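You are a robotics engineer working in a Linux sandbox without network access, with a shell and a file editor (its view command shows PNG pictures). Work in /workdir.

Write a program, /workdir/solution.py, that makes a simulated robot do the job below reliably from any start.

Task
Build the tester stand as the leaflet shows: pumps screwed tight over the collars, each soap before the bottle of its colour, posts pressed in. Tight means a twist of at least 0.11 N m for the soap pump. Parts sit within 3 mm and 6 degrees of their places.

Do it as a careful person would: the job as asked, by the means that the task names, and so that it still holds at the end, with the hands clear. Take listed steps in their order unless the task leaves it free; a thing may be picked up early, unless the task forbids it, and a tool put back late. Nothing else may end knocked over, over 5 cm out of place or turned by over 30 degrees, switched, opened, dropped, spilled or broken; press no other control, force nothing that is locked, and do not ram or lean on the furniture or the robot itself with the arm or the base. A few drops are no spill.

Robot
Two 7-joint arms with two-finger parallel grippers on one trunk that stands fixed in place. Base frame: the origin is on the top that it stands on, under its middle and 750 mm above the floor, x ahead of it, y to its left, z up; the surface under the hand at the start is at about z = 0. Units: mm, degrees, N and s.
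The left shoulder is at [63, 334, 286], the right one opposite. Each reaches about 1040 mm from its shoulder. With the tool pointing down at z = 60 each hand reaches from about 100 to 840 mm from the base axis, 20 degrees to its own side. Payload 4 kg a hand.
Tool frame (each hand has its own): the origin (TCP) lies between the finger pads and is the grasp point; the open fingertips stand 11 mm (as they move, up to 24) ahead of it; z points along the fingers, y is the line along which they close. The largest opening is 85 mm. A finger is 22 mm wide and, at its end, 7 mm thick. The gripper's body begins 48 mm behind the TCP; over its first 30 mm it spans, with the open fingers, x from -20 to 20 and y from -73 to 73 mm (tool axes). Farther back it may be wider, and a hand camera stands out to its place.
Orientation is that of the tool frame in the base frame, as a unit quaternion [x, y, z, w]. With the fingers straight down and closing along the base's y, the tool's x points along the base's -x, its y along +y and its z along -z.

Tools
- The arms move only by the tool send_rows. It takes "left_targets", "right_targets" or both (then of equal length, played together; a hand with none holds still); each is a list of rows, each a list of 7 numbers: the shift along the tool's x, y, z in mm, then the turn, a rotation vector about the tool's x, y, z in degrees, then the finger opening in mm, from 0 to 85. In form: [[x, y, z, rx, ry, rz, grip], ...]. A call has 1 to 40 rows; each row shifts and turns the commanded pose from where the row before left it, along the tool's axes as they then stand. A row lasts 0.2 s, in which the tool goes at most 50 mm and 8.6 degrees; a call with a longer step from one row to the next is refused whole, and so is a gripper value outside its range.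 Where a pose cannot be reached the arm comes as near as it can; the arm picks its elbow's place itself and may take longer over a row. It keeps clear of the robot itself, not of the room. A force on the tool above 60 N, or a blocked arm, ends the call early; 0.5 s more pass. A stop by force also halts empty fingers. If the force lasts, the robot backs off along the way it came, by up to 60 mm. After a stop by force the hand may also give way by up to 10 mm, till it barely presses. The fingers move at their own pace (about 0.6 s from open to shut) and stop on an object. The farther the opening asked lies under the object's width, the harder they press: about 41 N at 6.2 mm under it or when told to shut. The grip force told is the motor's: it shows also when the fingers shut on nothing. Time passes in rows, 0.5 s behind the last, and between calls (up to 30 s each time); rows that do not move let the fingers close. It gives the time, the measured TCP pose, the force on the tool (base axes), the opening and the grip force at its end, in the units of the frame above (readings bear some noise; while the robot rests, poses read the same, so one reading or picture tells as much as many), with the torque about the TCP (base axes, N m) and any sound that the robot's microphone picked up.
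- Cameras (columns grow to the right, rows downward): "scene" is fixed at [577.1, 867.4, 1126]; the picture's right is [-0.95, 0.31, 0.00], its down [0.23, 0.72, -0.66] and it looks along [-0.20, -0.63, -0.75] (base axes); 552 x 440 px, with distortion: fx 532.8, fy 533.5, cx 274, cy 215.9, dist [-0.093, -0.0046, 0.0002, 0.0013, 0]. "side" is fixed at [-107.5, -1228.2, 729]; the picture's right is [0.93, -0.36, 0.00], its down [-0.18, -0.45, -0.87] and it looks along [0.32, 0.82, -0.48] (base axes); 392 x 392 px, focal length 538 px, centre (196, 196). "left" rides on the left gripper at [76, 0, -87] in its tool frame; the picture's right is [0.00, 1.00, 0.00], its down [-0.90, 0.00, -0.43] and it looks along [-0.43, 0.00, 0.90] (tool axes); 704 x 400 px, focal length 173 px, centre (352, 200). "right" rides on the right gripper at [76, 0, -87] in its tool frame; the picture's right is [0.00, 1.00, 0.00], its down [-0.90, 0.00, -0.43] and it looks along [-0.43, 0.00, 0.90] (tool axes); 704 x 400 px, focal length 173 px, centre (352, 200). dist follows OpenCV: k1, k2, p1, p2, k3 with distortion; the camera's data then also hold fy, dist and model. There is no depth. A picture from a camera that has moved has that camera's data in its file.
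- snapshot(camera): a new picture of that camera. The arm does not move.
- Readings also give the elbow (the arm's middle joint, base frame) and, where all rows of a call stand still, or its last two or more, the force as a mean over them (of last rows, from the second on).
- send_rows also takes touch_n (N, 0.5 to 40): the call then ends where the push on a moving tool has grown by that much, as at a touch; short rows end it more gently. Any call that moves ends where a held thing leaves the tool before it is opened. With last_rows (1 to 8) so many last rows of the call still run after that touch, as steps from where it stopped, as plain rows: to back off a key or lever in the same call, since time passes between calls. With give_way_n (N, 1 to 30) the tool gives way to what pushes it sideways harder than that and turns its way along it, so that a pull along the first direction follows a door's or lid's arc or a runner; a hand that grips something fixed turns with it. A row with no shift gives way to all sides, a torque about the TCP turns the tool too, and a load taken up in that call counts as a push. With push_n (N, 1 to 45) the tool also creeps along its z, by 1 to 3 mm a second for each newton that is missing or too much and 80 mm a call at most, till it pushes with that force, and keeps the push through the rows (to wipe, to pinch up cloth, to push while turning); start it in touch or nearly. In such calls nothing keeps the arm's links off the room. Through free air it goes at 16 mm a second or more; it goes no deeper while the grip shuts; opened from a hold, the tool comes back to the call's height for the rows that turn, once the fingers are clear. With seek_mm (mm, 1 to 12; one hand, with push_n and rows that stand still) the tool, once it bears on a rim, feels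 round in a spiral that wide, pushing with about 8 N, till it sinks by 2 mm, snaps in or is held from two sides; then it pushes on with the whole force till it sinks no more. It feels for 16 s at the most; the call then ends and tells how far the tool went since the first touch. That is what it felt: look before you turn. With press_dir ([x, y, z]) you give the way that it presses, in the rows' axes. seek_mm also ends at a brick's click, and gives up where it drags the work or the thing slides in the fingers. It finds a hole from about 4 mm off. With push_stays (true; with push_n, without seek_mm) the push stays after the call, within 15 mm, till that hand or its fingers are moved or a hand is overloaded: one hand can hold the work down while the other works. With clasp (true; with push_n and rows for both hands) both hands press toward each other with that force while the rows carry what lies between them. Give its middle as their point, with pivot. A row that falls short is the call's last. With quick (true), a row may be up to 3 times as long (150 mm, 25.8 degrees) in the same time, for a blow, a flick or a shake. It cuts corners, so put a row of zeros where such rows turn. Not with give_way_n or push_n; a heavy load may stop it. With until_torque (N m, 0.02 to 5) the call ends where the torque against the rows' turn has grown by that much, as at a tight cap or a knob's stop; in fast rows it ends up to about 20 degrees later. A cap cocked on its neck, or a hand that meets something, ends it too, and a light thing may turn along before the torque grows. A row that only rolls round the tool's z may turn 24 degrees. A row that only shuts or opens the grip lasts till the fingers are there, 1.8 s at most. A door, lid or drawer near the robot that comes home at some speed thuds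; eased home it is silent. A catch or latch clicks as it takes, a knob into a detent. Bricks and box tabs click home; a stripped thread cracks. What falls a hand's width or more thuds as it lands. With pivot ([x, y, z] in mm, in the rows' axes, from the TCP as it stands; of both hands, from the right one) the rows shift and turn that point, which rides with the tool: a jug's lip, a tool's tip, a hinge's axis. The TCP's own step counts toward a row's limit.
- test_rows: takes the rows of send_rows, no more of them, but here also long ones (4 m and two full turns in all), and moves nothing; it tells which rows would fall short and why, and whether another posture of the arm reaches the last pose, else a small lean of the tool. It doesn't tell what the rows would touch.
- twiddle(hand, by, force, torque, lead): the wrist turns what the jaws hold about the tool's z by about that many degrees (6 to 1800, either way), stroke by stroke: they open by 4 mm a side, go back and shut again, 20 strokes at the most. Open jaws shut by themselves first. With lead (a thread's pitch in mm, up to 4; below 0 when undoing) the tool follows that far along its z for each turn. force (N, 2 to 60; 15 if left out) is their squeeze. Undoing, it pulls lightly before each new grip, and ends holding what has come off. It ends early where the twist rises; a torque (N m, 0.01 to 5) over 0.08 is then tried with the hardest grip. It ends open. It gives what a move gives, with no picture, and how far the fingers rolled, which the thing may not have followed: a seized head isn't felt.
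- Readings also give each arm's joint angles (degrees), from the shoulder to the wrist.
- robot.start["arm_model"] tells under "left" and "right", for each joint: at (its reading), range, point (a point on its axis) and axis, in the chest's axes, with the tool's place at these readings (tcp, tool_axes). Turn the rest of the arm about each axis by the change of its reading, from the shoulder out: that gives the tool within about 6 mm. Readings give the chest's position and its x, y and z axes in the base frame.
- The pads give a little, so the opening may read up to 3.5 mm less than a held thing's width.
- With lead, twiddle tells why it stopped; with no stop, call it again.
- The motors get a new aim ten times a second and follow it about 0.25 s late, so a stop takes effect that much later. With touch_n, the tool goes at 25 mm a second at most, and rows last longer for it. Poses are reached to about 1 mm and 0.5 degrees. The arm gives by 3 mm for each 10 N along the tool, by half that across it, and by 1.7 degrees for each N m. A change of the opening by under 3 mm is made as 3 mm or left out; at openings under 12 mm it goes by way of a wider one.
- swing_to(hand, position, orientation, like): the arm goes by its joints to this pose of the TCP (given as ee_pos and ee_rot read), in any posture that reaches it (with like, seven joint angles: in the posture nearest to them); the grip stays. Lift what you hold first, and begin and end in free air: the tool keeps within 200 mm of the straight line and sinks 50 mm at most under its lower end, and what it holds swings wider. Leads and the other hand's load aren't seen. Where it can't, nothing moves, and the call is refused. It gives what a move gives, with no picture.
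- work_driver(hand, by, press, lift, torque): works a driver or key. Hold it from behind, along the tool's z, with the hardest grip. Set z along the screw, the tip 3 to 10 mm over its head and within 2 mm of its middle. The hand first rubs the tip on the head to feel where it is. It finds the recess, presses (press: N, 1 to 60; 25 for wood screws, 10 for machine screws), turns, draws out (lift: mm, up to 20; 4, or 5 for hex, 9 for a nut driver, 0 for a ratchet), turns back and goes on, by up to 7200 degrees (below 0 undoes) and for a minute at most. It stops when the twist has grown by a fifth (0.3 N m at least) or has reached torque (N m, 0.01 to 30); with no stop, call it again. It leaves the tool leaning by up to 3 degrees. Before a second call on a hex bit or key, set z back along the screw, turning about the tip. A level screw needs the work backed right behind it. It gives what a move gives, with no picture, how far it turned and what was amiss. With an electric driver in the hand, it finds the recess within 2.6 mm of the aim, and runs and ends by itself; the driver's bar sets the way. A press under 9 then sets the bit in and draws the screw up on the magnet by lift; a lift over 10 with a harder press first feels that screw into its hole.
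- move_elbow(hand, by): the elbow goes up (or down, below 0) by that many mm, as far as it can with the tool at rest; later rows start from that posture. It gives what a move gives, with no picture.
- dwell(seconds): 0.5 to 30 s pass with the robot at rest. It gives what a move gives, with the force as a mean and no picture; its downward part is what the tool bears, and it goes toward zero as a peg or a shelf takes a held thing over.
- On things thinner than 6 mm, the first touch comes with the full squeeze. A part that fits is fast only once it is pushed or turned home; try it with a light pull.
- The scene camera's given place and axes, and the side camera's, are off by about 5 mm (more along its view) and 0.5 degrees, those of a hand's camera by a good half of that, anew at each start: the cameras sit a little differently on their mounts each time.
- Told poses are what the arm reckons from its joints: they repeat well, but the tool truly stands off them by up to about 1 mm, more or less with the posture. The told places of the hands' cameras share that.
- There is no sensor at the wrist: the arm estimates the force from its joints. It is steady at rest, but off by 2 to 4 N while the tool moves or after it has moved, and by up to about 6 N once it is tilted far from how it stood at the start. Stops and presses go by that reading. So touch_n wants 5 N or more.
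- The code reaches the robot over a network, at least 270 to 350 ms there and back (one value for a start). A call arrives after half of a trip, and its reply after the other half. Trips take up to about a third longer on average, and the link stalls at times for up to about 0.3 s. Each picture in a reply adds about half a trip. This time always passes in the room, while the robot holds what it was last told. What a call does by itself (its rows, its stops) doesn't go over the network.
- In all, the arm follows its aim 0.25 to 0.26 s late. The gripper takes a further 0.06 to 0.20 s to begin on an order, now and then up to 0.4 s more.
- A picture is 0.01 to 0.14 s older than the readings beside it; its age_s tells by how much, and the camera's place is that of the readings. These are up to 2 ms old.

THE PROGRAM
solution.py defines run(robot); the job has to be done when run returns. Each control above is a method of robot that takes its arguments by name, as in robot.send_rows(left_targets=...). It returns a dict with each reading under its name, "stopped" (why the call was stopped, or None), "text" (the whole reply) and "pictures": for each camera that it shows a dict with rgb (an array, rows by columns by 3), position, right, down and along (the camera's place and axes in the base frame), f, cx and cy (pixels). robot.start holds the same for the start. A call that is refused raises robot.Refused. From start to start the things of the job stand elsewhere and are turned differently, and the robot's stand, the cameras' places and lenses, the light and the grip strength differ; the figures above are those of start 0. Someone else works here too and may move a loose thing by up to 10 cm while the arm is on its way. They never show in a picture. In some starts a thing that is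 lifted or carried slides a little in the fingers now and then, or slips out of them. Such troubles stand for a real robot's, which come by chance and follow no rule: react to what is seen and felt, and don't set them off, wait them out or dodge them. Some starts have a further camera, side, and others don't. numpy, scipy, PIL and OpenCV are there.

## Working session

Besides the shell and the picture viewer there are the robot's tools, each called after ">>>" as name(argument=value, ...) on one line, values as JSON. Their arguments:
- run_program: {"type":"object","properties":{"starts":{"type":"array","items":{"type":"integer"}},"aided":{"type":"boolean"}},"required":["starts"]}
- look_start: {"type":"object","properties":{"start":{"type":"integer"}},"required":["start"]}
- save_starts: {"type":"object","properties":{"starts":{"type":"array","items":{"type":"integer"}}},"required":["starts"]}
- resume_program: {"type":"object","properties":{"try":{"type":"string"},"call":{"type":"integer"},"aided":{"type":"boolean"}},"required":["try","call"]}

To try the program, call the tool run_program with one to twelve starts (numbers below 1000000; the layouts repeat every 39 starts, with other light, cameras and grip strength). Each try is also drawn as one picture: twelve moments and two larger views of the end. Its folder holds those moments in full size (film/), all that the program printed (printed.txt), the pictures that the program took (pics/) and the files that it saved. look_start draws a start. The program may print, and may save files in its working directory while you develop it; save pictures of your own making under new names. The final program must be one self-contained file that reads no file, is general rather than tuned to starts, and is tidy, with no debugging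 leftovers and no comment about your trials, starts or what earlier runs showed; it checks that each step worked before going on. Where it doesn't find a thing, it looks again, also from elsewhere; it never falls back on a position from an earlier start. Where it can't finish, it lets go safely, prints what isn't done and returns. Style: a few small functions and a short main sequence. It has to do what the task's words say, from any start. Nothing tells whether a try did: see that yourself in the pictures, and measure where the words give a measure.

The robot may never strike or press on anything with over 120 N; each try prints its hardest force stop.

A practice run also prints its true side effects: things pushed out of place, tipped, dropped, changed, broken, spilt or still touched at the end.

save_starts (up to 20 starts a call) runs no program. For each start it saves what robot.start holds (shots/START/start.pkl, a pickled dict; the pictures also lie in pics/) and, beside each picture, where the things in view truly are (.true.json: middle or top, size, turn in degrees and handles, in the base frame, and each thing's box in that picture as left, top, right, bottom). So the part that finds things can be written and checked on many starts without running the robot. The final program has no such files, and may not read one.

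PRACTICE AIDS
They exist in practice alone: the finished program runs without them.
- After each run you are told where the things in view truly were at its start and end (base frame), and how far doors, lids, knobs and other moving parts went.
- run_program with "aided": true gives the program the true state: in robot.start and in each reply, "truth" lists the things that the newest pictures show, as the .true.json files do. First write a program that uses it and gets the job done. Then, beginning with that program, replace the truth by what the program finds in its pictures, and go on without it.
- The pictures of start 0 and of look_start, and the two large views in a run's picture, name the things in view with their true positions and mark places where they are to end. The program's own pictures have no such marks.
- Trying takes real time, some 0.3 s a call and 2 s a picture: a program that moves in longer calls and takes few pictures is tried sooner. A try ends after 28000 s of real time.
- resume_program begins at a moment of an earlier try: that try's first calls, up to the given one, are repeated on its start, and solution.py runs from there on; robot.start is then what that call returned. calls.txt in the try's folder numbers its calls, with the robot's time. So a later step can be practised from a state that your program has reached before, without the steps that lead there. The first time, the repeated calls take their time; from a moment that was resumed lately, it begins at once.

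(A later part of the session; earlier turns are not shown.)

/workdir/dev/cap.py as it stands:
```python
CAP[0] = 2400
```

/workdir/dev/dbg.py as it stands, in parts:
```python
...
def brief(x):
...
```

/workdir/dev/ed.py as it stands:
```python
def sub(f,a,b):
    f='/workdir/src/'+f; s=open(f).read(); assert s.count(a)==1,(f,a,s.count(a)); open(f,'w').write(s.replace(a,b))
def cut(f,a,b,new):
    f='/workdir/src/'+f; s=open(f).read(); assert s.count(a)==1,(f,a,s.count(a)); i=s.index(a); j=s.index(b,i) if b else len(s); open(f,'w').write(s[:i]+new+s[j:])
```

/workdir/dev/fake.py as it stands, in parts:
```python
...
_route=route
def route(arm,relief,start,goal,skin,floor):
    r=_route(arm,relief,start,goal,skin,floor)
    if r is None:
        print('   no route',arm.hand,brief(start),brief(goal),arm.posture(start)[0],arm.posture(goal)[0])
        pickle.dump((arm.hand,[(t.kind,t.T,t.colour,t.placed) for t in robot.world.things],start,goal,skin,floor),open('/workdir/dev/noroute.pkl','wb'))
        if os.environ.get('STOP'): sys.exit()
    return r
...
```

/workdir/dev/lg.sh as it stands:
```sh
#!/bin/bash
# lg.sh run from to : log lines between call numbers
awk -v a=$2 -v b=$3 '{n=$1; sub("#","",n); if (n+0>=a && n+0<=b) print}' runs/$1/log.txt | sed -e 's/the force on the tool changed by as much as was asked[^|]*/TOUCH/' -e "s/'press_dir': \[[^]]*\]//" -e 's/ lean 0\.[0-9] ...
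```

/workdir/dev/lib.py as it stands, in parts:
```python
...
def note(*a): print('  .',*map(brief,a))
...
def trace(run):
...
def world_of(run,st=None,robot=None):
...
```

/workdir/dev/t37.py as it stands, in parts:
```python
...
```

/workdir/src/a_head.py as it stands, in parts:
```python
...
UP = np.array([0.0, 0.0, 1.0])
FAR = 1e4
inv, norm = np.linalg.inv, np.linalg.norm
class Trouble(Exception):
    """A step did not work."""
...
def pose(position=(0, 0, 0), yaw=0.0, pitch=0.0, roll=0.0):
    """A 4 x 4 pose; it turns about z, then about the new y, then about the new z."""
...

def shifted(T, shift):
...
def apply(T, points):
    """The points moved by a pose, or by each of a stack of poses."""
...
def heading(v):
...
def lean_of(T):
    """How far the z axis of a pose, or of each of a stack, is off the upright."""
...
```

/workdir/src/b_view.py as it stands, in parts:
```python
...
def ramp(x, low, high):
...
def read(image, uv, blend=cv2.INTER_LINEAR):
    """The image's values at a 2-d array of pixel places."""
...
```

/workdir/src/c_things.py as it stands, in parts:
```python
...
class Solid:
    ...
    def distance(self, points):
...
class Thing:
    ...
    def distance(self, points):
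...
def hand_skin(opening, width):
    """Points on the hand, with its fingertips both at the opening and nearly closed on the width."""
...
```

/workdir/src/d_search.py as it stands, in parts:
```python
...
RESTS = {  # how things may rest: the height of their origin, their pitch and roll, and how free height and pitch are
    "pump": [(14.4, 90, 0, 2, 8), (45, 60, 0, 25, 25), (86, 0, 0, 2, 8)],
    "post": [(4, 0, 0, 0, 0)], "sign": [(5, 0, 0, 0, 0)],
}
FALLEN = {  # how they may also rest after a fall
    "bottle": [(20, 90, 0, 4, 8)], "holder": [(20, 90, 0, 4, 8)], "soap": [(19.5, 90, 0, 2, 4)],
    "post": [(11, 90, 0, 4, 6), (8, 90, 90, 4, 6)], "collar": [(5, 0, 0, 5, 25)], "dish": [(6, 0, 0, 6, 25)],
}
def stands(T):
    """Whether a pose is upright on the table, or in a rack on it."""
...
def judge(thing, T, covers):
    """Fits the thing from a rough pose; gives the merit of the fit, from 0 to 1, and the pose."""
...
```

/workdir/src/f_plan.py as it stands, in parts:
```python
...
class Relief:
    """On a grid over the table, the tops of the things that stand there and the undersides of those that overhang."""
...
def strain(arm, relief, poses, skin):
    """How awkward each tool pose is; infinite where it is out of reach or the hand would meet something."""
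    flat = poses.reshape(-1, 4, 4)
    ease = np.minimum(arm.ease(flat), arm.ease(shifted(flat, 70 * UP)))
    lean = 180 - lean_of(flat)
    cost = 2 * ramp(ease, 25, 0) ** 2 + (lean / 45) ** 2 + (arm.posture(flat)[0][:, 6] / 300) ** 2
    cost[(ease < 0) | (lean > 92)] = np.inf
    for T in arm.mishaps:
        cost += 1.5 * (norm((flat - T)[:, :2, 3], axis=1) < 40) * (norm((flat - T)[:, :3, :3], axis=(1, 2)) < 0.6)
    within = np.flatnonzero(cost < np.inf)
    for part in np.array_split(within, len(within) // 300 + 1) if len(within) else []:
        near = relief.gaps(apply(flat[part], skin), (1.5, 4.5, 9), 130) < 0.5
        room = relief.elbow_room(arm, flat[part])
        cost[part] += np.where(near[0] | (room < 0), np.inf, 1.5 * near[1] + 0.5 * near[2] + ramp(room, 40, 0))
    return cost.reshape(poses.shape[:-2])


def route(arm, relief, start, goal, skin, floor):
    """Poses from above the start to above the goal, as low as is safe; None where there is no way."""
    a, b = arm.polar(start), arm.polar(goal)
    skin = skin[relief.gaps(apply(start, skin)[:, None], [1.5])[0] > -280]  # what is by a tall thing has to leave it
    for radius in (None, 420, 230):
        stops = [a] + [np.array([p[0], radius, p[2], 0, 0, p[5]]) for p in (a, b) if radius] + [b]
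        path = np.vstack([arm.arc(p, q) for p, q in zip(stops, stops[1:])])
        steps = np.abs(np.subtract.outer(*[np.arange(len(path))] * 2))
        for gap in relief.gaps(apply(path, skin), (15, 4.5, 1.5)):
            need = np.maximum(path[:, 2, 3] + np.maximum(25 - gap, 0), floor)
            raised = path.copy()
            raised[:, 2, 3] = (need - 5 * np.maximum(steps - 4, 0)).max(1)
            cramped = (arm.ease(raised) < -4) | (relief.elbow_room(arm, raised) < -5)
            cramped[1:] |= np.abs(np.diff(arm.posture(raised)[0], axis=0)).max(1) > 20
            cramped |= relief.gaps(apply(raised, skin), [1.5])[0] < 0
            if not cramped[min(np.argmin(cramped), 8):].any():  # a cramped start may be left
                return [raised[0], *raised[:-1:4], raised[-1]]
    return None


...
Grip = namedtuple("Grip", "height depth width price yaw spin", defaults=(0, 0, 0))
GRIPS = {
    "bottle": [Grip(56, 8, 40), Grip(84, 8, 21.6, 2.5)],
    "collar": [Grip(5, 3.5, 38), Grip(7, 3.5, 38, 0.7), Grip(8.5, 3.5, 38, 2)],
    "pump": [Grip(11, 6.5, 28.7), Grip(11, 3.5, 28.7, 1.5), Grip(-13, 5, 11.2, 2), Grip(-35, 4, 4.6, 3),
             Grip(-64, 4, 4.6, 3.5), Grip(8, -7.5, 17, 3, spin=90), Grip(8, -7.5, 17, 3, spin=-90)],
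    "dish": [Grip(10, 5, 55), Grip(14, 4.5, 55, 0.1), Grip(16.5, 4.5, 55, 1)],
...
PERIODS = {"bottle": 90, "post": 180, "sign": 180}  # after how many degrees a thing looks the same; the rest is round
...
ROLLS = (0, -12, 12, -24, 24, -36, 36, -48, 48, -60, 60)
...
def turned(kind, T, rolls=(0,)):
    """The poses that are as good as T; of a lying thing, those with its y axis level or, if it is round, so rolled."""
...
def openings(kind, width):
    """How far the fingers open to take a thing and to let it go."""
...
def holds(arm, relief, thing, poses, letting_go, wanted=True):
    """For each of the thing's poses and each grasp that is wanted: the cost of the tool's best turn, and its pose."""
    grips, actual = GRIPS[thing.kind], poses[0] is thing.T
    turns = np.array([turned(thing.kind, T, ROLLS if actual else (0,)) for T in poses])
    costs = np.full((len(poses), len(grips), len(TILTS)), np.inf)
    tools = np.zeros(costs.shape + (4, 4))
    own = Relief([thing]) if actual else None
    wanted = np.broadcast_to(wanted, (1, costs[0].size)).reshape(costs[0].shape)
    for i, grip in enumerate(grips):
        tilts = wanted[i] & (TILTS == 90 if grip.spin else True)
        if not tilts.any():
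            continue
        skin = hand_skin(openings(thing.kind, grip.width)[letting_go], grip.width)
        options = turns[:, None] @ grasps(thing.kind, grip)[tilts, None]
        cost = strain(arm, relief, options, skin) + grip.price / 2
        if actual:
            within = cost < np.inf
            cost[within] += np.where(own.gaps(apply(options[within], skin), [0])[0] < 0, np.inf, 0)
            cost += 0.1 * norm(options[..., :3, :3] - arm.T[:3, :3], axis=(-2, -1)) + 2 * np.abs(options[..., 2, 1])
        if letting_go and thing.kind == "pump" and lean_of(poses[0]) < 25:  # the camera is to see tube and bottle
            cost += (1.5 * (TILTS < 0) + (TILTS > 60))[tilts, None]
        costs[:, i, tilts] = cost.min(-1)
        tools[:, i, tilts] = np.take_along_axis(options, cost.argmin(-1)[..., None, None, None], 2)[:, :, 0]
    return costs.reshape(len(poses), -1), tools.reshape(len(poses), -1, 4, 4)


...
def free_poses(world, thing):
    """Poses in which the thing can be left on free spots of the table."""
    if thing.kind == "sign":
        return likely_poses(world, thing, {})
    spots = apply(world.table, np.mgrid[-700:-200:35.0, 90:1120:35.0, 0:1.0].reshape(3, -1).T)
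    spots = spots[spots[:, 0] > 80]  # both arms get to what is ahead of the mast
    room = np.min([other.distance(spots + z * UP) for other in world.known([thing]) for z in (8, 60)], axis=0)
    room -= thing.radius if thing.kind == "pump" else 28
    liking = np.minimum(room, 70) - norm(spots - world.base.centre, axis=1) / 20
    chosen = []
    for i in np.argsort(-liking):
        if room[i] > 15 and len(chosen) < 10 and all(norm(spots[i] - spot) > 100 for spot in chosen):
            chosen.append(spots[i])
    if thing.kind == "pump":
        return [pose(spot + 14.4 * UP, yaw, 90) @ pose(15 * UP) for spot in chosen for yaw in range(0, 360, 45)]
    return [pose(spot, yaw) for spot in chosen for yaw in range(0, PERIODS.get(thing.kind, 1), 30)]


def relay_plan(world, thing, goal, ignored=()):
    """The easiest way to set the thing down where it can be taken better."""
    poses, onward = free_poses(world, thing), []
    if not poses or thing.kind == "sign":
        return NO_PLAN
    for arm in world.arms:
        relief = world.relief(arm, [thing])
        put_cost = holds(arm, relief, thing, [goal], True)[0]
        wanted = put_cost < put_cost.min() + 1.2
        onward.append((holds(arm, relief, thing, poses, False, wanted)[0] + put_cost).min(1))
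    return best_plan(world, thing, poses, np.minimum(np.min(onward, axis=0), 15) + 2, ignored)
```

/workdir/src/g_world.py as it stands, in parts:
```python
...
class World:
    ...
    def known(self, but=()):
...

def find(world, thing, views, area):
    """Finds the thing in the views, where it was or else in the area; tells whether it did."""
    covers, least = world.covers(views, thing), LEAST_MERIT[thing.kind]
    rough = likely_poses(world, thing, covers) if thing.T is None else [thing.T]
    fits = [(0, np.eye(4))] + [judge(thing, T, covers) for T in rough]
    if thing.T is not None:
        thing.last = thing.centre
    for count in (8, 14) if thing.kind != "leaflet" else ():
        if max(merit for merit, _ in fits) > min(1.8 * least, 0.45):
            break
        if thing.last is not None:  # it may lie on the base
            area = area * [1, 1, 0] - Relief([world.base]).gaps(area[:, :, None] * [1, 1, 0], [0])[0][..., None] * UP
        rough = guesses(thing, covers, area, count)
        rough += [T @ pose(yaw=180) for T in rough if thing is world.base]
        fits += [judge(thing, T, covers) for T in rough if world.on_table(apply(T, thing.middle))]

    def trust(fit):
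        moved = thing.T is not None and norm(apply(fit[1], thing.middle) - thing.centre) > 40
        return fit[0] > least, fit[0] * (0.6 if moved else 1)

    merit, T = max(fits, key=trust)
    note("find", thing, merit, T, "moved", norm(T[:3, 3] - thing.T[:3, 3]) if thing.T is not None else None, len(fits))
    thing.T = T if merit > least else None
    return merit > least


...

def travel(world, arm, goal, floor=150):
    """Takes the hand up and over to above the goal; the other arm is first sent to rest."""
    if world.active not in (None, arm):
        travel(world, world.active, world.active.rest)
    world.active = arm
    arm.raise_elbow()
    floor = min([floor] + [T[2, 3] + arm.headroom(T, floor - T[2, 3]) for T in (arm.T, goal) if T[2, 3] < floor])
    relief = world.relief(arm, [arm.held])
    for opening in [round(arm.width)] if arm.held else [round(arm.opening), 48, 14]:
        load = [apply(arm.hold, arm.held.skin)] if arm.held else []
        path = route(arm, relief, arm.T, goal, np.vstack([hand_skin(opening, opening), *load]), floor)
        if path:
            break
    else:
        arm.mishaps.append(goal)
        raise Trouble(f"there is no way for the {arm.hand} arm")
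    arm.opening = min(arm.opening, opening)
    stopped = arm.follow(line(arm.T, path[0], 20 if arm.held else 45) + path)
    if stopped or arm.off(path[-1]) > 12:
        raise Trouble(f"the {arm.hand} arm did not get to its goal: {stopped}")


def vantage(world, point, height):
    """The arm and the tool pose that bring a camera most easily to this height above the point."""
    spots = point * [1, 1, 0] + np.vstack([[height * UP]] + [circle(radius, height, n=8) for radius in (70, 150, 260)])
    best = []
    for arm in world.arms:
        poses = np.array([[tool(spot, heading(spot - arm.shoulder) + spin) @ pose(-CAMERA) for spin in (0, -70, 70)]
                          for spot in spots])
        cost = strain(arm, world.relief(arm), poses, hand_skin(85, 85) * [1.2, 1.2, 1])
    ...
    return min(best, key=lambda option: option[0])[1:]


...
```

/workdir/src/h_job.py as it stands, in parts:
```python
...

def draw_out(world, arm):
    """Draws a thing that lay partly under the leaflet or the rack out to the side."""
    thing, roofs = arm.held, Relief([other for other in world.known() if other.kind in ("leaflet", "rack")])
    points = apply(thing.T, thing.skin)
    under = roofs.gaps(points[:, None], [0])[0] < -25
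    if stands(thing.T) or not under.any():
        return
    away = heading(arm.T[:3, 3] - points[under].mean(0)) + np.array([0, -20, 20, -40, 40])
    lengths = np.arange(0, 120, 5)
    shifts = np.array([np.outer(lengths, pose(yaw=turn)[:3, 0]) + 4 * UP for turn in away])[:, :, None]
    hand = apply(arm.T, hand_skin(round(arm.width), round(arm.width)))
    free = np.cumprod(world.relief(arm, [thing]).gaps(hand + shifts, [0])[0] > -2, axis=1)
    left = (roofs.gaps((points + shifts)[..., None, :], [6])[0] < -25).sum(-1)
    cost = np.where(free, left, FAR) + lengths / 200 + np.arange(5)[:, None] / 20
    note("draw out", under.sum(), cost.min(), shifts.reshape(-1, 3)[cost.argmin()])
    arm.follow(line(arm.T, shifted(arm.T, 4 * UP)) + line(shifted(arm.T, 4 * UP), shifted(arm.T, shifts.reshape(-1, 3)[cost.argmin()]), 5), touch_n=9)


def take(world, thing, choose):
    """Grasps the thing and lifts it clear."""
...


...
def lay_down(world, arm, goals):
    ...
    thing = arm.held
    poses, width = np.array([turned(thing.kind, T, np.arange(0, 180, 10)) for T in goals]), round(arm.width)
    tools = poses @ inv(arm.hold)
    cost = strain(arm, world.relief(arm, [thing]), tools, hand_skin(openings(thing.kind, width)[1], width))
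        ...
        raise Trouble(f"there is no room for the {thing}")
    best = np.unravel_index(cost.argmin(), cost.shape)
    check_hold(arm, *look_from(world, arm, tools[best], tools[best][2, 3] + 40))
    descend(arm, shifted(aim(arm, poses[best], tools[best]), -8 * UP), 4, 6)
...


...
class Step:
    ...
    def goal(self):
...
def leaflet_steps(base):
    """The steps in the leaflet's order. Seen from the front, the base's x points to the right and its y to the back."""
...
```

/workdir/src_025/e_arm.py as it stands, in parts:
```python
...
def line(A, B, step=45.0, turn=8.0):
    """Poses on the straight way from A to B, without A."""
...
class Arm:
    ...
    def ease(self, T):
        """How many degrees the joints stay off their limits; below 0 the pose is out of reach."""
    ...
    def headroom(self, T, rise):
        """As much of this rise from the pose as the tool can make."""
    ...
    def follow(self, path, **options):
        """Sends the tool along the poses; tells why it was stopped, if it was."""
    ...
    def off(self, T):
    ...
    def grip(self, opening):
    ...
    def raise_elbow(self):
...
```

View /workdir/view/a.png

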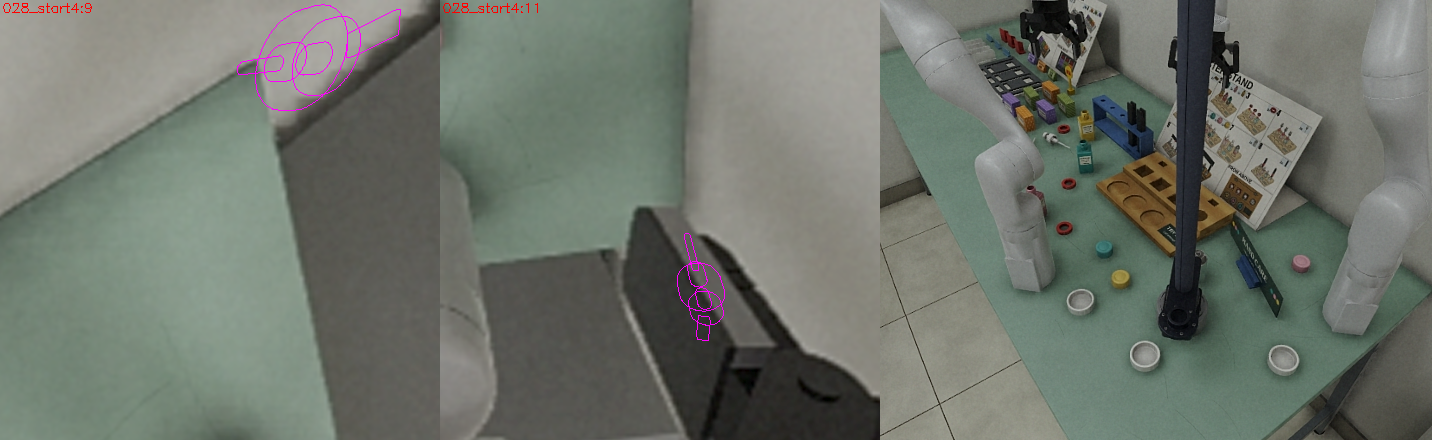

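```bash
cd /workdir; cat > /tmp/e2.py <<'E'
exec(open('/workdir/dev/ed.py').read())
f='f_plan.py'
sub(f,'''def route(arm, relief, start, goal, skin, floor):''','''def route(arm, relief, start, goal, skin, floor, least_ease=-4):''')
sub(f,"(arm.ease(raised) < -4)","(arm.ease(raised) < least_ease)")
sub(f,'''    "bottle": [Grip(56, 8, 40), Grip(84, 8, 21.6, 2.5)],''','''    "bottle": [Grip(56, 8, 40), Grip(84, 8, 21.6, 2.5), Grip(15, 4, 40, 5)]
    + [Grip(84, 5, 21.6, 5, yaw) for yaw in (-32, -18, 18, 32)],''')
sub(f,'''             Grip(-64, 4, 4.6, 3.5), Grip(8''','''             Grip(-48, 3, 4.6, 3.3), Grip(-64, 4, 4.6, 3.5), Grip(-62, 1.5, 4.6, 4.5),
             Grip(8''')
sub(f,'''    room -= thing.radius if thing.kind == "pump" else 28
''','''    rests = RESTS.get(thing.kind, []) + FALLEN.get(thing.kind, [])
    lying = [rest for rest in rests if rest[1] == 90 and (thing.kind == "pump" or lean_of(thing.T) > 25)]
    room -= thing.radius if lying else 28
''')
cut(f,'''    if thing.kind == "pump":
        return [pose(spot + 14.4''','\n\ndef relay_plan','''    poses = [pose(spot + height * UP, yaw, pitch, roll) @ pose(-thing.middle * UP)
             for height, pitch, roll, *_ in lying for spot in chosen for yaw in range(0, 360, 45)]
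    if thing.kind == "pump":
        return poses
    return poses + [pose(spot, yaw) for spot in chosen for yaw in range(0, PERIODS.get(thing.kind, 1), 30)]
''')
f='g_world.py'
sub(f,'''def find(world, thing, views, area):''','''def credit(world, thing, T, covers):
    """Fits the thing from a rough pose; a fit that floats, with nothing to lean on, has less merit."""
    merit, T = judge(thing, T, covers)
    points, others = apply(T, thing.skin), world.known([thing, world.wall])
    rests = stands(T) or apply(T, thing.middle)[2] < 28 or any(other.distance(points).min() < 10 for other in others)
    return merit * (1 if rests else 0.6), T


def find(world, thing, views, area):''')
sub(f,"[judge(thing, T, covers) for T in rough]\n","[credit(world, thing, T, covers) for T in rough]\n")
sub(f,"fits += [judge(thing, T, covers) for T in rough if","fits += [credit(world, thing, T, covers) for T in rough if")
cut(f,'def travel(','def vantage(','''def way(world, arm, goal, floor, least_ease):
    """A route to above the goal; empty fingers are drawn in where that opens one."""
    floor = min([floor] + [T[2, 3] + arm.headroom(T, floor - T[2, 3]) for T in (arm.T, goal) if T[2, 3] < floor])
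    relief, load = world.relief(arm, [arm.held]), [apply(arm.hold, arm.held.skin)] if arm.held else []
    for opening in [round(arm.width)] if arm.held else [round(arm.opening), 48, 14]:
        path = route(arm, relief, arm.T, goal, np.vstack([hand_skin(opening, opening), *load]), floor, least_ease)
        if path:
            arm.opening = min(arm.opening, opening)
            return line(arm.T, path[0], 20 if arm.held else 45) + path
    arm.mishaps.append(goal)
    raise Trouble(f"there is no way for the {arm.hand} arm")


def travel(world, arm, goal, floor=150):
    """Takes the hand up and over to above the goal; the other arm is first sent to rest."""
    if world.active not in (None, arm):
        travel(world, world.active, world.active.rest)
    world.active = arm
    for least_ease in (-4, 0, 5):
        arm.raise_elbow()
        path = way(world, arm, goal, floor, least_ease)
        stopped = arm.follow(path)
        if stopped:
            break
        if arm.off(path[-1]) < 12:
            return
    raise Trouble(f"the {arm.hand} arm did not get to its goal: {stopped}")


''')
E
python3 /tmp/e2.py; python3 dev/t37.py 028s4 398 pump 596 156; python3 dev/t37.py 028s10 92 bottle 691 436;  dev/lg.sh 028_start0 318 345 230 | grep -v " look$" | grep -v "find post\|find dish\|find .* soap\|find .* bottle"
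```

```text
[597.0 155.7 17.9 yaw -161.4 lean 77.0] wall [-178.4  821.4   16.5]
left 2.8 (-35, 4, 4.6) 90 [634.9 164.0 29.3 yaw 18.6 lean 17.6] roll -12.0 ease 22.0 route [True, True] back True
relay 8.978408531183867 [465.3 345.9 14.4 yaw -90.0 lean 90.0] 4.468745578
[691.5 436.5 20.2 yaw 69.6 lean 90.3] wall [-42.6 949.6  20. ]
 318 t1070 l [511.7 205.5 158.5 yaw 53.2 lean 32.0] w39.3 F[-2.5 0.8 0.4] q3 35 q7 -27 
 319 t1076 l T8 [512.7 205.3 30.9 yaw 53.1 lean 29.3] w39.3 F[-1.3 1.5 -0.6] q3 33 q7 -19 
 320 t1077 l [512.7 205.2 31.3 yaw 53.1 lean 29.3] w28.7 F[-1.5 1.7 -0.4] q3 33 q7 -19 
 321 t1080 l T9 [512.4 206.2 76.0 yaw 53.2 lean 29.3] w28.7 F[-1.6 2.6 1. ] q3 34 q7 -22 
 322 t1087 l [119.7 474.1 68.2 yaw 140.2 lean 31.0] w28.7 F[0.3 1.4 2.6] q3 60 q7 16 
#323 t1087 hold pump 0.61 [0.7 0.1 0.3] -0.19
 324 t1092 l T6 [118.7 475.0 30.3 yaw 140.0 lean 31.1] w28.7 F[-0.5 0.5 2.3] q3 54 q7 23 stopped in row 13 (left hand): TOUCH
 325 t1093 l [118.7 474.9 30.3 yaw 140.0 lean 31.1] w53.6 F[-0.7 -0.1 1.4] q3 54 q7 23 
 326 t1095 l [118.5 475.4 90.3 yaw 140.0 lean 31.0] w53.6 F[-0.4 0.7 1.2] q3 63 q7 13 
#326 t1095 STEP pump at [38, 19] [115.6 474.4 14.4 yaw -45.0 lean 90.0] [4.9] inf None
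 327 t1099 l move_ {'by': 60.463135152445034} [118.5 475.2 90.1 yaw 140.0 lean 31.2] w53.6 F[-1.6 0.9 0.9] q3 26 q7 -11 
 328 t1103 l [160.5 716.4 340.9 yaw 75.1] w53.6 F[-2.2 1. -0.5] q3 21 q7 5 
#328 t1103 TROUBLE pump at [38, 19] there is no way for the right arm 
 329 t1106 r [169.2 -715.7 340.6 yaw -74.2] w84.8 F[-0.8 -1.7 0.3] q3 33 q7 8 
 330 t1107 r [169.2 -715.7 340.6 yaw -74.2] w84.8 F[-0.8 -1.7 0.3] q3 33 q7 8 
#330 t1107 STEP pump at [38, 19] [115.6 474.4 14.4 yaw -45.0 lean 90.0] [6.] 13.18 None
#330 t1107 TROUBLE pump at [38, 19] there is no way for the right arm 
 331 t1114 r [169.2 -715.7 340.6 yaw -74.2] w84.8 F[-0.8 -1.6 0.3] q3 33 q7 8 
 332 t1115 r [169.2 -715.7 340.6 yaw -74.2] w84.8 F[-0.8 -1.7 0.3] q3 33 q7 8 
#332 t1115 STEP pump at [38, 19] [115.6 474.4 14.4 yaw -45.0 lean 90.0] [6.] 13.18 None
 333 t1129 r [155.0 325.5 157.7 yaw -44.9 lean 34.1] w14.5 F[ 0.2 -1.8 -3.2] q3 -15 q7 -97 right hand out of reach, approached as far as the arm can: row 39 (row 39: the arm would meet the robot's body; short by 16.0 mm and 2.0 de
 334 t1131 r [144.2 410.0 150.7 yaw -45.1 lean 46.6] w14.5 F[-1.1 -2.1 -2.1] q3 -22 q7 -91 
#334 t1131 TROUBLE pump at [38, 19] the right arm did not get to its goal: None 
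 335 t1132 r [144.3 409.8 150.9 yaw -45.1 lean 46.6] w22.4 F[-1.6 -2.8 -2.2] q3 -22 q7 -91 
 336 t1134 r [144.2 409.5 211.3 yaw -44.9 lean 46.7] w22.4 F[-1.2 -1.3 -0.8] q3 -20 q7 -96 
#336 t1134 STEP pump at [38, 19] [115.6 474.4 14.4 yaw -45.0 lean 90.0] [8.4] 13.29 None
 337 t1151 r [365.4 -665.6 321.7 yaw -69.9 lean 7.1] w22.4 F[ 0.1 0.2 -1.1] q3 10 q7 -13 
 338 t1153 r [170.3 -715.1 339.6 yaw -74.5] w22.4 F[ 1.4 -2. -0.5] q3 18 q7 4 
 339 t1160 l [135.5 455.4 156.4 yaw -44.3 lean 52.8] w85.2 F[-1.8 0.8 -1.8] q3 -17 q7 -3 
#340 t1160 find pump 0.40 [114.7 472.2 13.8 yaw -44.8 lean 89.3] moved 2.50 2
#340 t1160 plan pump [114.8 472.0 13.9 yaw -44.7 lean 89.2] inf None None None None
#340 t1160 TROUBLE pump at [38, 19] no hand gets at the pump 
 341 t1163 l [135.5 455.4 156.3 yaw -44.3 lean 52.8] w85.2 F[-1.6 0.4 -1.8] q3 -17 q7 -3 
 342 t1165 l [135.6 455.4 216.3 yaw -44.3 lean 52.6] w85.2 F[-0.7 0.5 -2.1] q3 -19 q7 8 
#342 t1165 STEP pump at [38, 19] [114.8 472.0 13.9 yaw -44.7 lean 89.2] [inf] 13.03 None
 343 t1180 l [31.0 629.0 159.9 yaw 135.0 lean 12.4] w85.2 F[-0.9 -1.4 0.8] q3 30 q7 -15 
 344 t1182 l [116.9 470.7 159.0 yaw 134.9 lean 30.7] w85.2 F[-1.6 1.2 2.6] q3 28 q7 -11 
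#345 t1182 find pump 0.54 [114.9 471.9 12.0 yaw -45.2 lean 89.5] moved 1.92 2
#345 t1182 plan pump [115.4 471.5 11.1 yaw -45.2 lean 89.1] 10.53 right [134.3 452.5 23.6 yaw -45.2 lean 52.1] [182.0 65.0 26.5 yaw -0.0 lean 53.0] 28.70Traceback (most recent call last):
  File "/workdir/dev/t37.py", line 12, in <module>
    t=time.process_time(); q=relay_plan(w,p,goal); print('relay',q.cost,q.goal is not None and brief(q.goal),time.process_time()-t)
                             ~~~~~~~~~~^^^^^^^^^^
  File "/workdir/src/f_plan.py", line 210, in relay_plan
    onward.append((holds(arm, relief, thing, poses, False, wanted)[0] + put_cost).min(1))
                   ~~~~~^^^^^^^^^^^^^^^^^^^^^^^^^^^^^^^^^^^^^^^^^^
  File "/workdir/src/f_plan.py", line 137, in holds
    turns = np.array([turned(thing.kind, T, ROLLS if actual else (0,)) for T in poses])
ValueError: setting an array element with a sequence. The requested array has an inhomogeneous shape after 1 dimensions. The detected shape was (66,) + inhomogeneous part.
```

```bash
cd /workdir; dev/lg.sh 028_start22 352 410 220 | grep -v " look$" | grep -v "find post\|find dish\|find .* soap\|find .* bottle"
```

```text
 352 t1176 l [402.1 -100.0 177.7 yaw -20.6] w43.1 F[-0.7 1.5 -2.2] q3 18 q7 -21 
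 353 t1179 l [356.7 -37.5 182.3 yaw -51.6] w85.1 F[1. 0.1 0. ] q3 10 q7 6 
#354 t1179 track 0.97 [-0.2 0. ] ERR [ 0.8 -0.4 -0. ] tilt 0 0.01
#354 t1179 host 0.81 [ 0.1 -0.1] 
#354 t1179 pump 0.99 0.99 0.00 [-0.0 -0.3 83.8 yaw -77.3] nozzle -78.00 -77.32
#354 t1179 STEP pump at [38, 19] [452.8 448.1 16.2 yaw 168.0 lean 89.9] [inf] 10.09 None
 355 t1188 l [443.2 449.3 179.6 yaw 78.0] w85.1 F[-0.4 0.1 -0.6] q3 51 q7 -36 
#356 t1188 find pump 0.47 [452.4 448.0 15.1 yaw 167.1 lean 88.8] moved 1.14 2
#356 t1188 plan pump [452.2 447.7 14.1 yaw 166.9 lean 88.1] 9.90 left [445.5 449.3 46.0 yaw 76.9 lean 1.9] [241.3 -168.7 46.1 yaw -45.0] 17
 357 t1192 l [513.1 434.5 113.6 yaw 77.2 lean 2.1] w85.1 F[-0.8 0.4 0. ] q3 44 q7 -37 
 359 t1195 l [377.3 465.5 96.7 yaw 76.7 lean 1.7] w85.1 F[ 0.3 0. -0.8] q3 45 q7 -22 
 361 t1198 l [446.2 449.1 95.8 yaw 76.7 lean 2.0] w85.1 F[-1.4 0.1 -1.4] q3 44 q7 -29 
#362 t1198 find pump 0.48 [452.0 448.1 15.0 yaw 167.6 lean 89.0] moved 1.01 2
#362 t1198 plan pump [452.2 447.9 14.6 yaw 167.4 lean 88.9] 9.87 left [445.0 449.5 46.4 yaw 77.4 lean 1.1] [241.3 -168.7 46.1 yaw -45.0] 17
 363 t1202 l [445.9 449.1 95.6 yaw 76.7 lean 1.9] w26.8 F[-1.1 0.1 -1. ] q3 43 q7 -29 
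 364 t1205 l T8 [444.0 450.1 54.7 yaw 77.7 lean 1.5] w27.3 F[-0.5 0.6 -1. ] q3 39 q7 -26 stopped in row 11 (left hand): TOUCH
#364 t1205 TROUBLE pump at [38, 19] the fingers met something on their way to the pump 
 365 t1206 l [445.0 449.5 55.0 yaw 77.7 lean 1.5] w35.2 F[-1. 1.6 -0.5] q3 39 q7 -26 
 366 t1208 l [444.4 450.0 114.9 yaw 77.7 lean 1.4] w35.2 F[-0.2 0.2 -0.7] q3 44 q7 -31 
#366 t1208 STEP pump at [38, 19] [452.2 447.9 14.6 yaw 167.4 lean 88.9] [inf] 10.98 None
 367 t1218 l [444.0 449.5 176.5 yaw -102.7 lean 1.1] w85.1 F[-0.3 1.4 -0.3] q3 4 q7 121 
#368 t1218 find pump 0.54 [452.8 449.1 14.4 yaw 168.7 lean 88.7] moved 1.39 2
#368 t1218 plan pump [452.8 449.2 14.1 yaw 168.7 lean 88.6] 10.71 left [445.8 450.6 46.0 yaw -101.3 lean 1.4] [241.3 -168.7 46.1 yaw 135.0] 17
 369 t1223 l [377.3 463.9 121.1 yaw -101.1 lean 1.1] w85.1 F[ 2.3 -0.9 -0.1] q3 4 q7 125 
 371 t1227 l [514.0 437.9 96.3 yaw -101.1 lean 1.5] w85.1 F[-0.5 1. -0.7] q3 4 q7 117 
 373 t1230 l [446.0 449.5 94.8 yaw -101.6 lean 1.5] w85.1 F[0.7 1.2 0.6] q3 4 q7 120 
#374 t1230 find pump 0.52 [453.1 449.0 14.5 yaw 168.7 lean 89.3] moved 0.54 2
#374 t1230 plan pump [453.0 449.0 14.4 yaw 168.6 lean 89.2] 10.69 left [445.6 450.5 46.2 yaw -101.4] [241.3 -168.7 46.1 yaw 135.0] 17
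 375 t1234 l [446.1 449.7 95.2 yaw -101.6 lean 1.4] w26.8 F[0.7 1.2 0.2] q3 4 q7 120 
 376 t1237 l T8 [444.9 450.9 55.3 yaw -101.1 lean 1.2] w26.8 F[-1.3 0.5 2.3] q3 4 q7 121 stopped in row 11 (left hand): TOUCH
#376 t1237 TROUBLE pump at [38, 19] the fingers met something on their way to the pump 
 377 t1238 l [446.4 450.5 55.1 yaw -101.1 lean 1.2] w34.8 F[-1. 0. 0.4] q3 4 q7 121 
 378 t1240 l [446.4 450.5 114.7 yaw -101.1 lean 1.0] w34.8 F[ 0.3 -0.1 -0.7] q3 4 q7 120 
#378 t1240 STEP pump at [38, 19] [453.0 449.0 14.4 yaw 168.6 lean 89.2] [inf] 11.05 None
 379 t1249 l [525.7 434.8 161.2 yaw -11.5 lean 30.6] w84.7 F[-1.4 1.5 0.1] q3 29 q7 31 
#380 t1249 find pump 0.41 [451.2 449.8 14.8 yaw 168.0 lean 91.2] moved 2.03 2
#380 t1249 plan pump [450.6 449.9 14.8 yaw 168.1 lean 91.1] 11.41 left [523.6 438.2 33.4 yaw -18.6 lean 31.1] [113.2 521.8 31.9 yaw 135.0 lean 30.0] 4.60
 381 t1254 l [508.4 371.4 113.2 yaw -19.0 lean 31.3] w84.7 F[0.7 2.6 1. ] q3 24 q7 34 
 383 t1258 l [523.3 438.4 111.2 yaw -18.6 lean 31.2] w84.7 F[-0.7 1.2 1.3] q3 24 q7 39 
#384 t1258 find pump 0.41 [449.2 450.3 15.3 yaw 168.4 lean 89.4] moved 1.58 9
#384 t1258 plan pump [449.4 450.2 15.1 yaw 168.2 lean 90.0] 11.58 left [522.7 438.6 32.2 yaw -18.7 lean 32.1] [113.2 521.8 31.9 yaw 135.0 lean 30.0] 4.60
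 385 t1262 l [523.1 438.4 111.3 yaw -18.6 lean 31.1] w14.7 F[-0.5 1.5 1.7] q3 24 q7 39 
 386 t1266 l T8 [522.6 437.7 32.0 yaw -18.6 lean 32.1] w14.7 F[-1.2 1.1 1.2] q3 24 q7 38 
 387 t1268 l [522.7 437.7 32.3 yaw -18.6 lean 32.1] w4.4 F[-1.1 1.1 1.4] q3 24 q7 38 
 388 t1271 l T9 [523.2 438.0 77.4 yaw -18.6 lean 31.9] w4.4 F[-0.1 0.8 -0.8] q3 24 q7 38 
 389 t1278 l [113.1 521.1 72.2 yaw 137.7 lean 30.4] w4.4 F[1. 0.4 0.5] q3 60 q7 18 
#390 t1278 hold pump 0.00 [ 0. -0. -0.] -0.00
 391 t1283 l T6 [113.0 524.2 26.7 yaw 137.3 lean 30.4] w4.4 F[ 0.9 -0.2 1.1] q3 53 q7 24 stopped in row 14 (left hand): TOUCH
 392 t1284 l [114.2 523.7 27.0 yaw 137.4 lean 30.1] w10.8 F[ 1.4 -0.9 1.1] q3 54 q7 24 
 393 t1286 l [114.2 523.1 86.8 yaw 137.5 lean 29.8] w10.8 F[-0.2 -0.9 -0.4] q3 60 q7 15 
#393 t1286 STEP pump at [38, 19] [165.6 469.4 14.4 yaw -45.0 lean 90.0] [6.1] 11.41 None
 394 t1292 l move_ {'by': 59.660997567237814} [113.9 523.5 86.7 yaw 137.5 lean 29.8] w10.8 F[ 1.2 0.9 -0.5] q3 24 q7 -7 
 395 t1297 l [184.1 455.9 161.0 yaw 126.9 lean 36.5] w85.1 F[-2.2 1. -0.7] q3 15 q7 -135 
#396 t1297 find pump 0.53 [168.8 472.2 12.2 yaw -42.7 lean 91.7] moved 4.81 2
#396 t1297 plan pump [168.8 472.1 11.1 yaw -42.7 lean 92.2] 5.58 right [185.8 456.4 26.6 yaw 137.3 lean 37.2] [381.1 -20.7 121.0 yaw 154.3 lean 55.0] 28.70
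 397 t1304 l [163.7 716.4 339.9 yaw 74.9] w85.1 F[ 0.5 0.1 -0.8] q3 29 q7 7 
 398 t1314 r [430.2 239.5 197.1 yaw 98.0 lean 30.7] w14.3 F[-0.9 1.6 0.1] q3 -10 q7 65 
 399 t1317 r [139.8 403.9 77.9 yaw 136.9 lean 36.9] w14.3 F[-2.1 2.3 -0.3] q3 -19 q7 82 
 401 t1319 r [185.7 456.2 76.1 yaw 137.3 lean 37.4] w14.3 F[-1.7 3.7 -1. ] q3 -17 q7 78 
#402 t1319 find pump 0.56 [168.1 474.2 15.7 yaw -43.3 lean 93.5] moved 5.13 2
#402 t1319 plan pump [168.0 473.7 16.9 yaw -43.1 lean 93.8] 3.35 right [183.8 458.9 29.4 yaw 136.9 lean 38.8] [383.3 -21.8 119.3 yaw 154.3 lean 55.0] 28.70
 403 t1322 r [186.3 456.1 76.5 yaw 137.2 lean 37.5] w38.5 F[-2. 3.5 0.1] q3 -17 q7 78 
 404 t1325 r T8 [183.9 459.4 28.9 yaw 136.6 lean 38.8] w38.5 F[-1.5 1.6 0.6] q3 -18 q7 81 
 405 t1326 r [183.9 459.3 29.1 yaw 137.1 lean 38.9] w28.8 F[ 0.5 2.6 -0.7] q3 -18 q7 81 
 406 t1330 r T9 [182.6 459.7 73.1 yaw 137.1 lean 38.9] w28.8 F[-0.5 4.2 -0.5] q3 -18 q7 79 
#406 t1330 TROUBLE pump at [38, 19] there is no way for the right arm 
 407 t1336 r T9 [182.2 459.3 170.2 yaw 137.1 lean 38.9] w28.8 F[-2.3 2. 0.8] q3 -18 q7 72 
 408 t1340 r [216.8 350.2 91.1 yaw 133.8 lean 35.5] w28.8 F[-1. 1.9 0.7] q3 -19 q7 85 
#409 t1340 hold pump 0.54 [-0.3 -0.1 -3.2] -0.17
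 410 t1344 r T6 [214.9 349.5 29.5 yaw 134.2 lean 35.1] w28.8 F[-3. 1.6 1.3] q3 -20 q7 88 stopped in row 18 (right hand): TOUCH
```

```bash
cd /workdir; cat > /tmp/e3.py <<'E'
exec(open('/workdir/dev/ed.py').read())
f='f_plan.py'
sub(f,'''    turns = np.array([turned(thing.kind, T, ROLLS if actual else (0,)) for T in poses])
''','''    turns = [turned(thing.kind, T, ROLLS if actual else (0,)) for T in poses]
    turns = np.array([np.resize(stack, (max(map(len, turns)), 4, 4)) for stack in turns])
''')
sub(f,'''    cost[(ease < 0) | (lean > 92)] = np.inf
''','''    cost += 3 * ramp(-arm.side * flat[:, 1, 3], 200, 500) * ramp(flat[:, 0, 3], 450, 200)  # by the other arm's foot
    cost[(ease < 0) | (lean > 92)] = np.inf
''')
sub('h_job.py','''    poses, width = np.array([turned(thing.kind, T, np.arange(0, 180, 10)) for T in goals]), round(arm.width)
''','''    poses, width = np.vstack([turned(thing.kind, T, np.arange(0, 180, 10)) for T in goals]), round(arm.width)
''')
sub('h_job.py','''    best = np.unravel_index(cost.argmin(), cost.shape)
''','''    best = cost.argmin()
''')
E
python3 /tmp/e3.py;  python3 dev/t37.py 028s10 92 bottle 691 436; python3 - <<'E'
exec(open('/workdir/dev/lib.py').read())
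w=world_of('028_start10',next(s for s in trace('028_start10') if s['n']>=92))
print(brief(w.table))
for t in w.known():
    if norm((t.centre-[700,470,0])[:2])<260: print(t,brief(t.T))
E
python3 dev/w.py 028s10:86,90 bottle,leaflet,rack,carton,flag,pump 2 700 2 250
```

```text
[691.5 436.5 20.2 yaw 69.6 lean 90.3] wall [-42.6 949.6  20. ]
relay inf False 1.0968196590000001
[750.1 -470.0 0.0 yaw 0.0 lean 0.0]
rack [498.8 406.6 0.0 yaw 91.9 lean 0.0]
post [499.0 348.0 4.0 yaw 97.6 lean 0.0]
yellow bottle [691.5 436.5 20.2 yaw 69.6 lean 90.3]
None wall [750.1 -470.0 0.0 yaw 0.0 lean 0.0]
```

View /workdir/view/a.png

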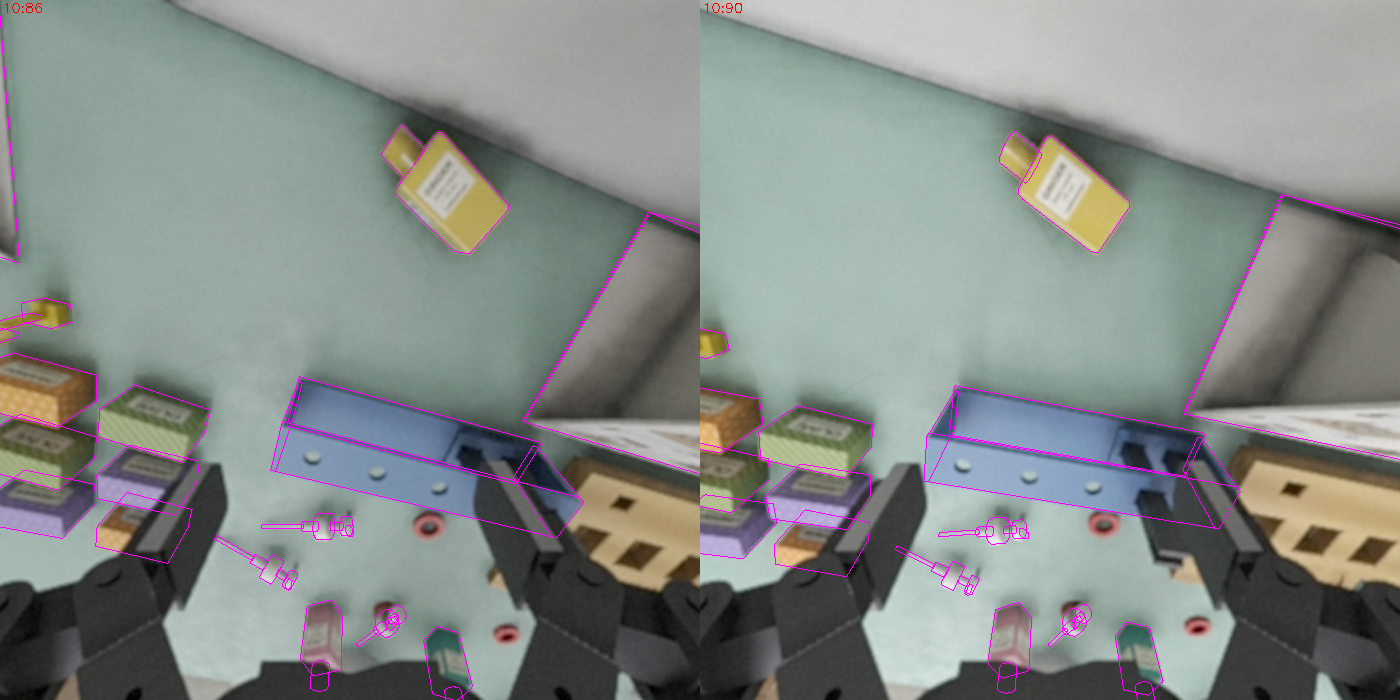

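```bash
cd /workdir; cat > /tmp/e4.py <<'E'
exec(open('/workdir/dev/ed.py').read())
f='f_plan.py'
sub(f,'''        skin = hand_skin(openings(thing.kind, grip.width)[letting_go], grip.width)
''','''        opening = openings(thing.kind, grip.width)[letting_go]
''')
sub(f,"cost = strain(arm, relief, options, skin) + grip.price / 2","cost = strain(arm, relief, options, hand_skin(opening, grip.width)) + grip.price / 2")
sub(f,'''            within = cost < np.inf
            cost[within] += np.where(own.gaps(apply(options[within], skin), [0])[0] < 0, np.inf, 0)
''','''            within = cost < np.inf
            gaps = own.gaps(apply(options[within], hand_skin(opening, opening)), [0])[0]
            cost[within] += np.where(gaps < 0, np.inf, 0)
''')
sub(f,"Grip(84, 5, 21.6, 5, yaw) for yaw in (-32, -18, 18, 32)","Grip(84, 3, 21.6, 5, yaw) for yaw in (-30, -18, 18, 30)")
E
python3 /tmp/e4.py;  python3 dev/t37.py 028s10 92 bottle 691 436;  python3 dev/t37.py 028s4 398 pump 596 156
```

```text
[691.5 436.5 20.2 yaw 69.6 lean 90.3] wall [-42.6 949.6  20. ]
left 4.5 (84, 3, 21.6) -90 [711.0 518.9 38.0 yaw 69.6 lean 29.7] roll 30.0 ease 26.0 route [False, True] back True
relay 12.012069432157716 [52.6 497.5 20.0 yaw 45.0 lean 90.0] 1.5561264020000003
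[597.0 155.7 17.9 yaw -161.4 lean 77.0] wall [-178.4  821.4   16.5]
left 2.8 (-35, 4, 4.6) 90 [634.9 164.0 29.3 yaw 18.6 lean 17.6] roll -12.0 ease 22.0 route [True, True] back True
relay 8.978408531183867 [465.3 345.9 14.4 yaw -90.0 lean 90.0] 3.175337415
```

```bash
cd /workdir; cat > /tmp/e5.py <<'E'
exec(open('/workdir/dev/ed.py').read())
cut('h_job.py','def draw_out(','def take(','''def draw_out(world, arm):
    """Draws a thing that lay partly under the leaflet or the rack out to the side."""
    thing, roofs = arm.held, Relief([other for other in world.known() if other.kind in ("leaflet", "rack")])
    points = apply(thing.T, thing.skin)[:, None]
    under = roofs.gaps(points, [0])[0] < -25
    if stands(thing.T) or not under.any():
        return
    away, turns = heading(arm.T[:3, 3] - points[under, 0].mean(0)), np.array([0, -20, 20, -40, 40])
    shifts = np.array([np.outer(range(0, 120, 5), pose(yaw=away + turn)[:3, 0]) for turn in turns]) + 4 * UP
    hand = apply(arm.T, hand_skin(round(arm.width), round(arm.width)))
    free = np.cumprod(world.relief(arm, [thing]).gaps(hand + shifts[:, :, None], [0])[0] > -2, axis=1)
    left = (roofs.gaps(points + shifts[:, :, None, None], [6])[0] < -25).sum(-1)
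    cost = np.where(free, left, FAR) + norm(shifts, axis=-1) / 200 + np.abs(turns[:, None]) / 400
    raised, out = shifted(arm.T, 4 * UP), shifted(arm.T, shifts.reshape(-1, 3)[cost.argmin()])
    note("draw out", under.sum(), cost.min(), (out - arm.T)[:3, 3])
    arm.follow([raised] + line(raised, out, 5), touch_n=9)


''')
E
python3 /tmp/e5.py; cat > /tmp/t.py <<'E'
exec(open('/workdir/dev/lib.py').read())
for run,n,xy,T in (('028_start5',331,(582,127),None),('028_start4',362,(588,163),None)):
    w=world_of(run,next(s for s in trace(run) if s['n']>=n)); p=min([t for t in w.known() if t.kind=='pump'],key=lambda t:norm(t.T[:2,3]-xy))
    q=relay_plan(w,p,leaflet_steps(w.base)[8].goal()); a=q.arm; a.T=q.pick; a.held=p; a.width=q.width; a.follow=lambda *x,**k:None
    print(brief(p.T),brief(a.T),q.width); draw_out(w,a)
E
python3 /tmp/t.py; sed -i 's/2400/3600/' dev/cap.py; (python3 dev/fake.py 026_start5 2>&1 | tail -5) ; ./build.sh dev/dbg.py dev/cap.py
```

```text
[583.9 124.3 18.3 yaw -57.5 lean 75.5] [562.9 157.1 29.1 yaw 122.5 lean 14.5] 4.6
  . draw out 39 0.20 [-18.7  35.4   4. ]
[589.0 163.2 16.9 yaw -169.3 lean 80.2] [639.7 168.3 29.2 yaw 10.7 lean 15.5] 4.6
  . draw out 5 0.10 [20.   1.2  4. ]
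  File "/workdir/src/g_world.py", line 139, in travel
    path = way(world, arm, goal, floor, least_ease)
  File "/workdir/src/g_world.py", line 124, in way
    path = route(arm, relief, arm.T, goal, np.vstack([hand_skin(opening, opening), *load]), floor, least_ease)
TypeError: route() takes 6 positional arguments but 7 were given
1742 solution.py
```

```bash
cd /workdir; grep -n "route" dev/fake.py | head; sed -i 's/def route(arm,relief,start,goal,skin,floor)/def route(arm,relief,start,goal,skin,floor,*e)/; s/_route(arm,relief,start,goal,skin,floor)/_route(arm,relief,start,goal,skin,floor,*e)/' dev/fake.py; (python3 dev/fake.py 026_start5 2>&1 | tail -5 | cut -c1-200)
```

```text
43:_route=route
44:def route(arm,relief,start,goal,skin,floor):
45:    r=_route(arm,relief,start,goal,skin,floor)
47:        print('   no route',arm.hand,brief(start),brief(goal),arm.posture(start)[0],arm.posture(goal)[0])
48:        pickle.dump((arm.hand,[(t.kind,t.T,t.colour,t.placed) for t in robot.world.things],start,goal,skin,floor),open('/workdir/dev/noroute.pkl','wb'))
  . STEP pump at [38, 19] [111.0 -136.0 14.4 yaw -45.0 lean 90.0] [3.7] inf None
   no route left [175.1 -101.1 113.7 yaw 135.0 lean 35.0] [76.1 -200.1 28.4 yaw 135.0 lean 35.0] [ 66.6  53.9  -0.   68.2 -12.2  91.  161.8] [ 77.8  69.7  -0.   48.9 -18.1  91.8 151.6]
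   no route left [175.1 -101.1 113.7 yaw 135.0 lean 35.0] [76.1 -200.1 28.4 yaw 135.0 lean 35.0] [ 66.6  53.9  -0.   68.2 -12.2  91.  161.8] [ 77.8  69.7  -0.   48.9 -18.1  91.8 151.6]
   no route left [175.1 -101.1 113.7 yaw 135.0 lean 35.0] [76.1 -200.1 28.4 yaw 135.0 lean 35.0] [ 66.6  53.9  -0.   68.2 -12.2  91.  161.8] [ 77.8  69.7  -0.   48.9 -18.1  91.8 151.6]
026_start5 not done [] cpu 154 robot 1178 calls 372
```

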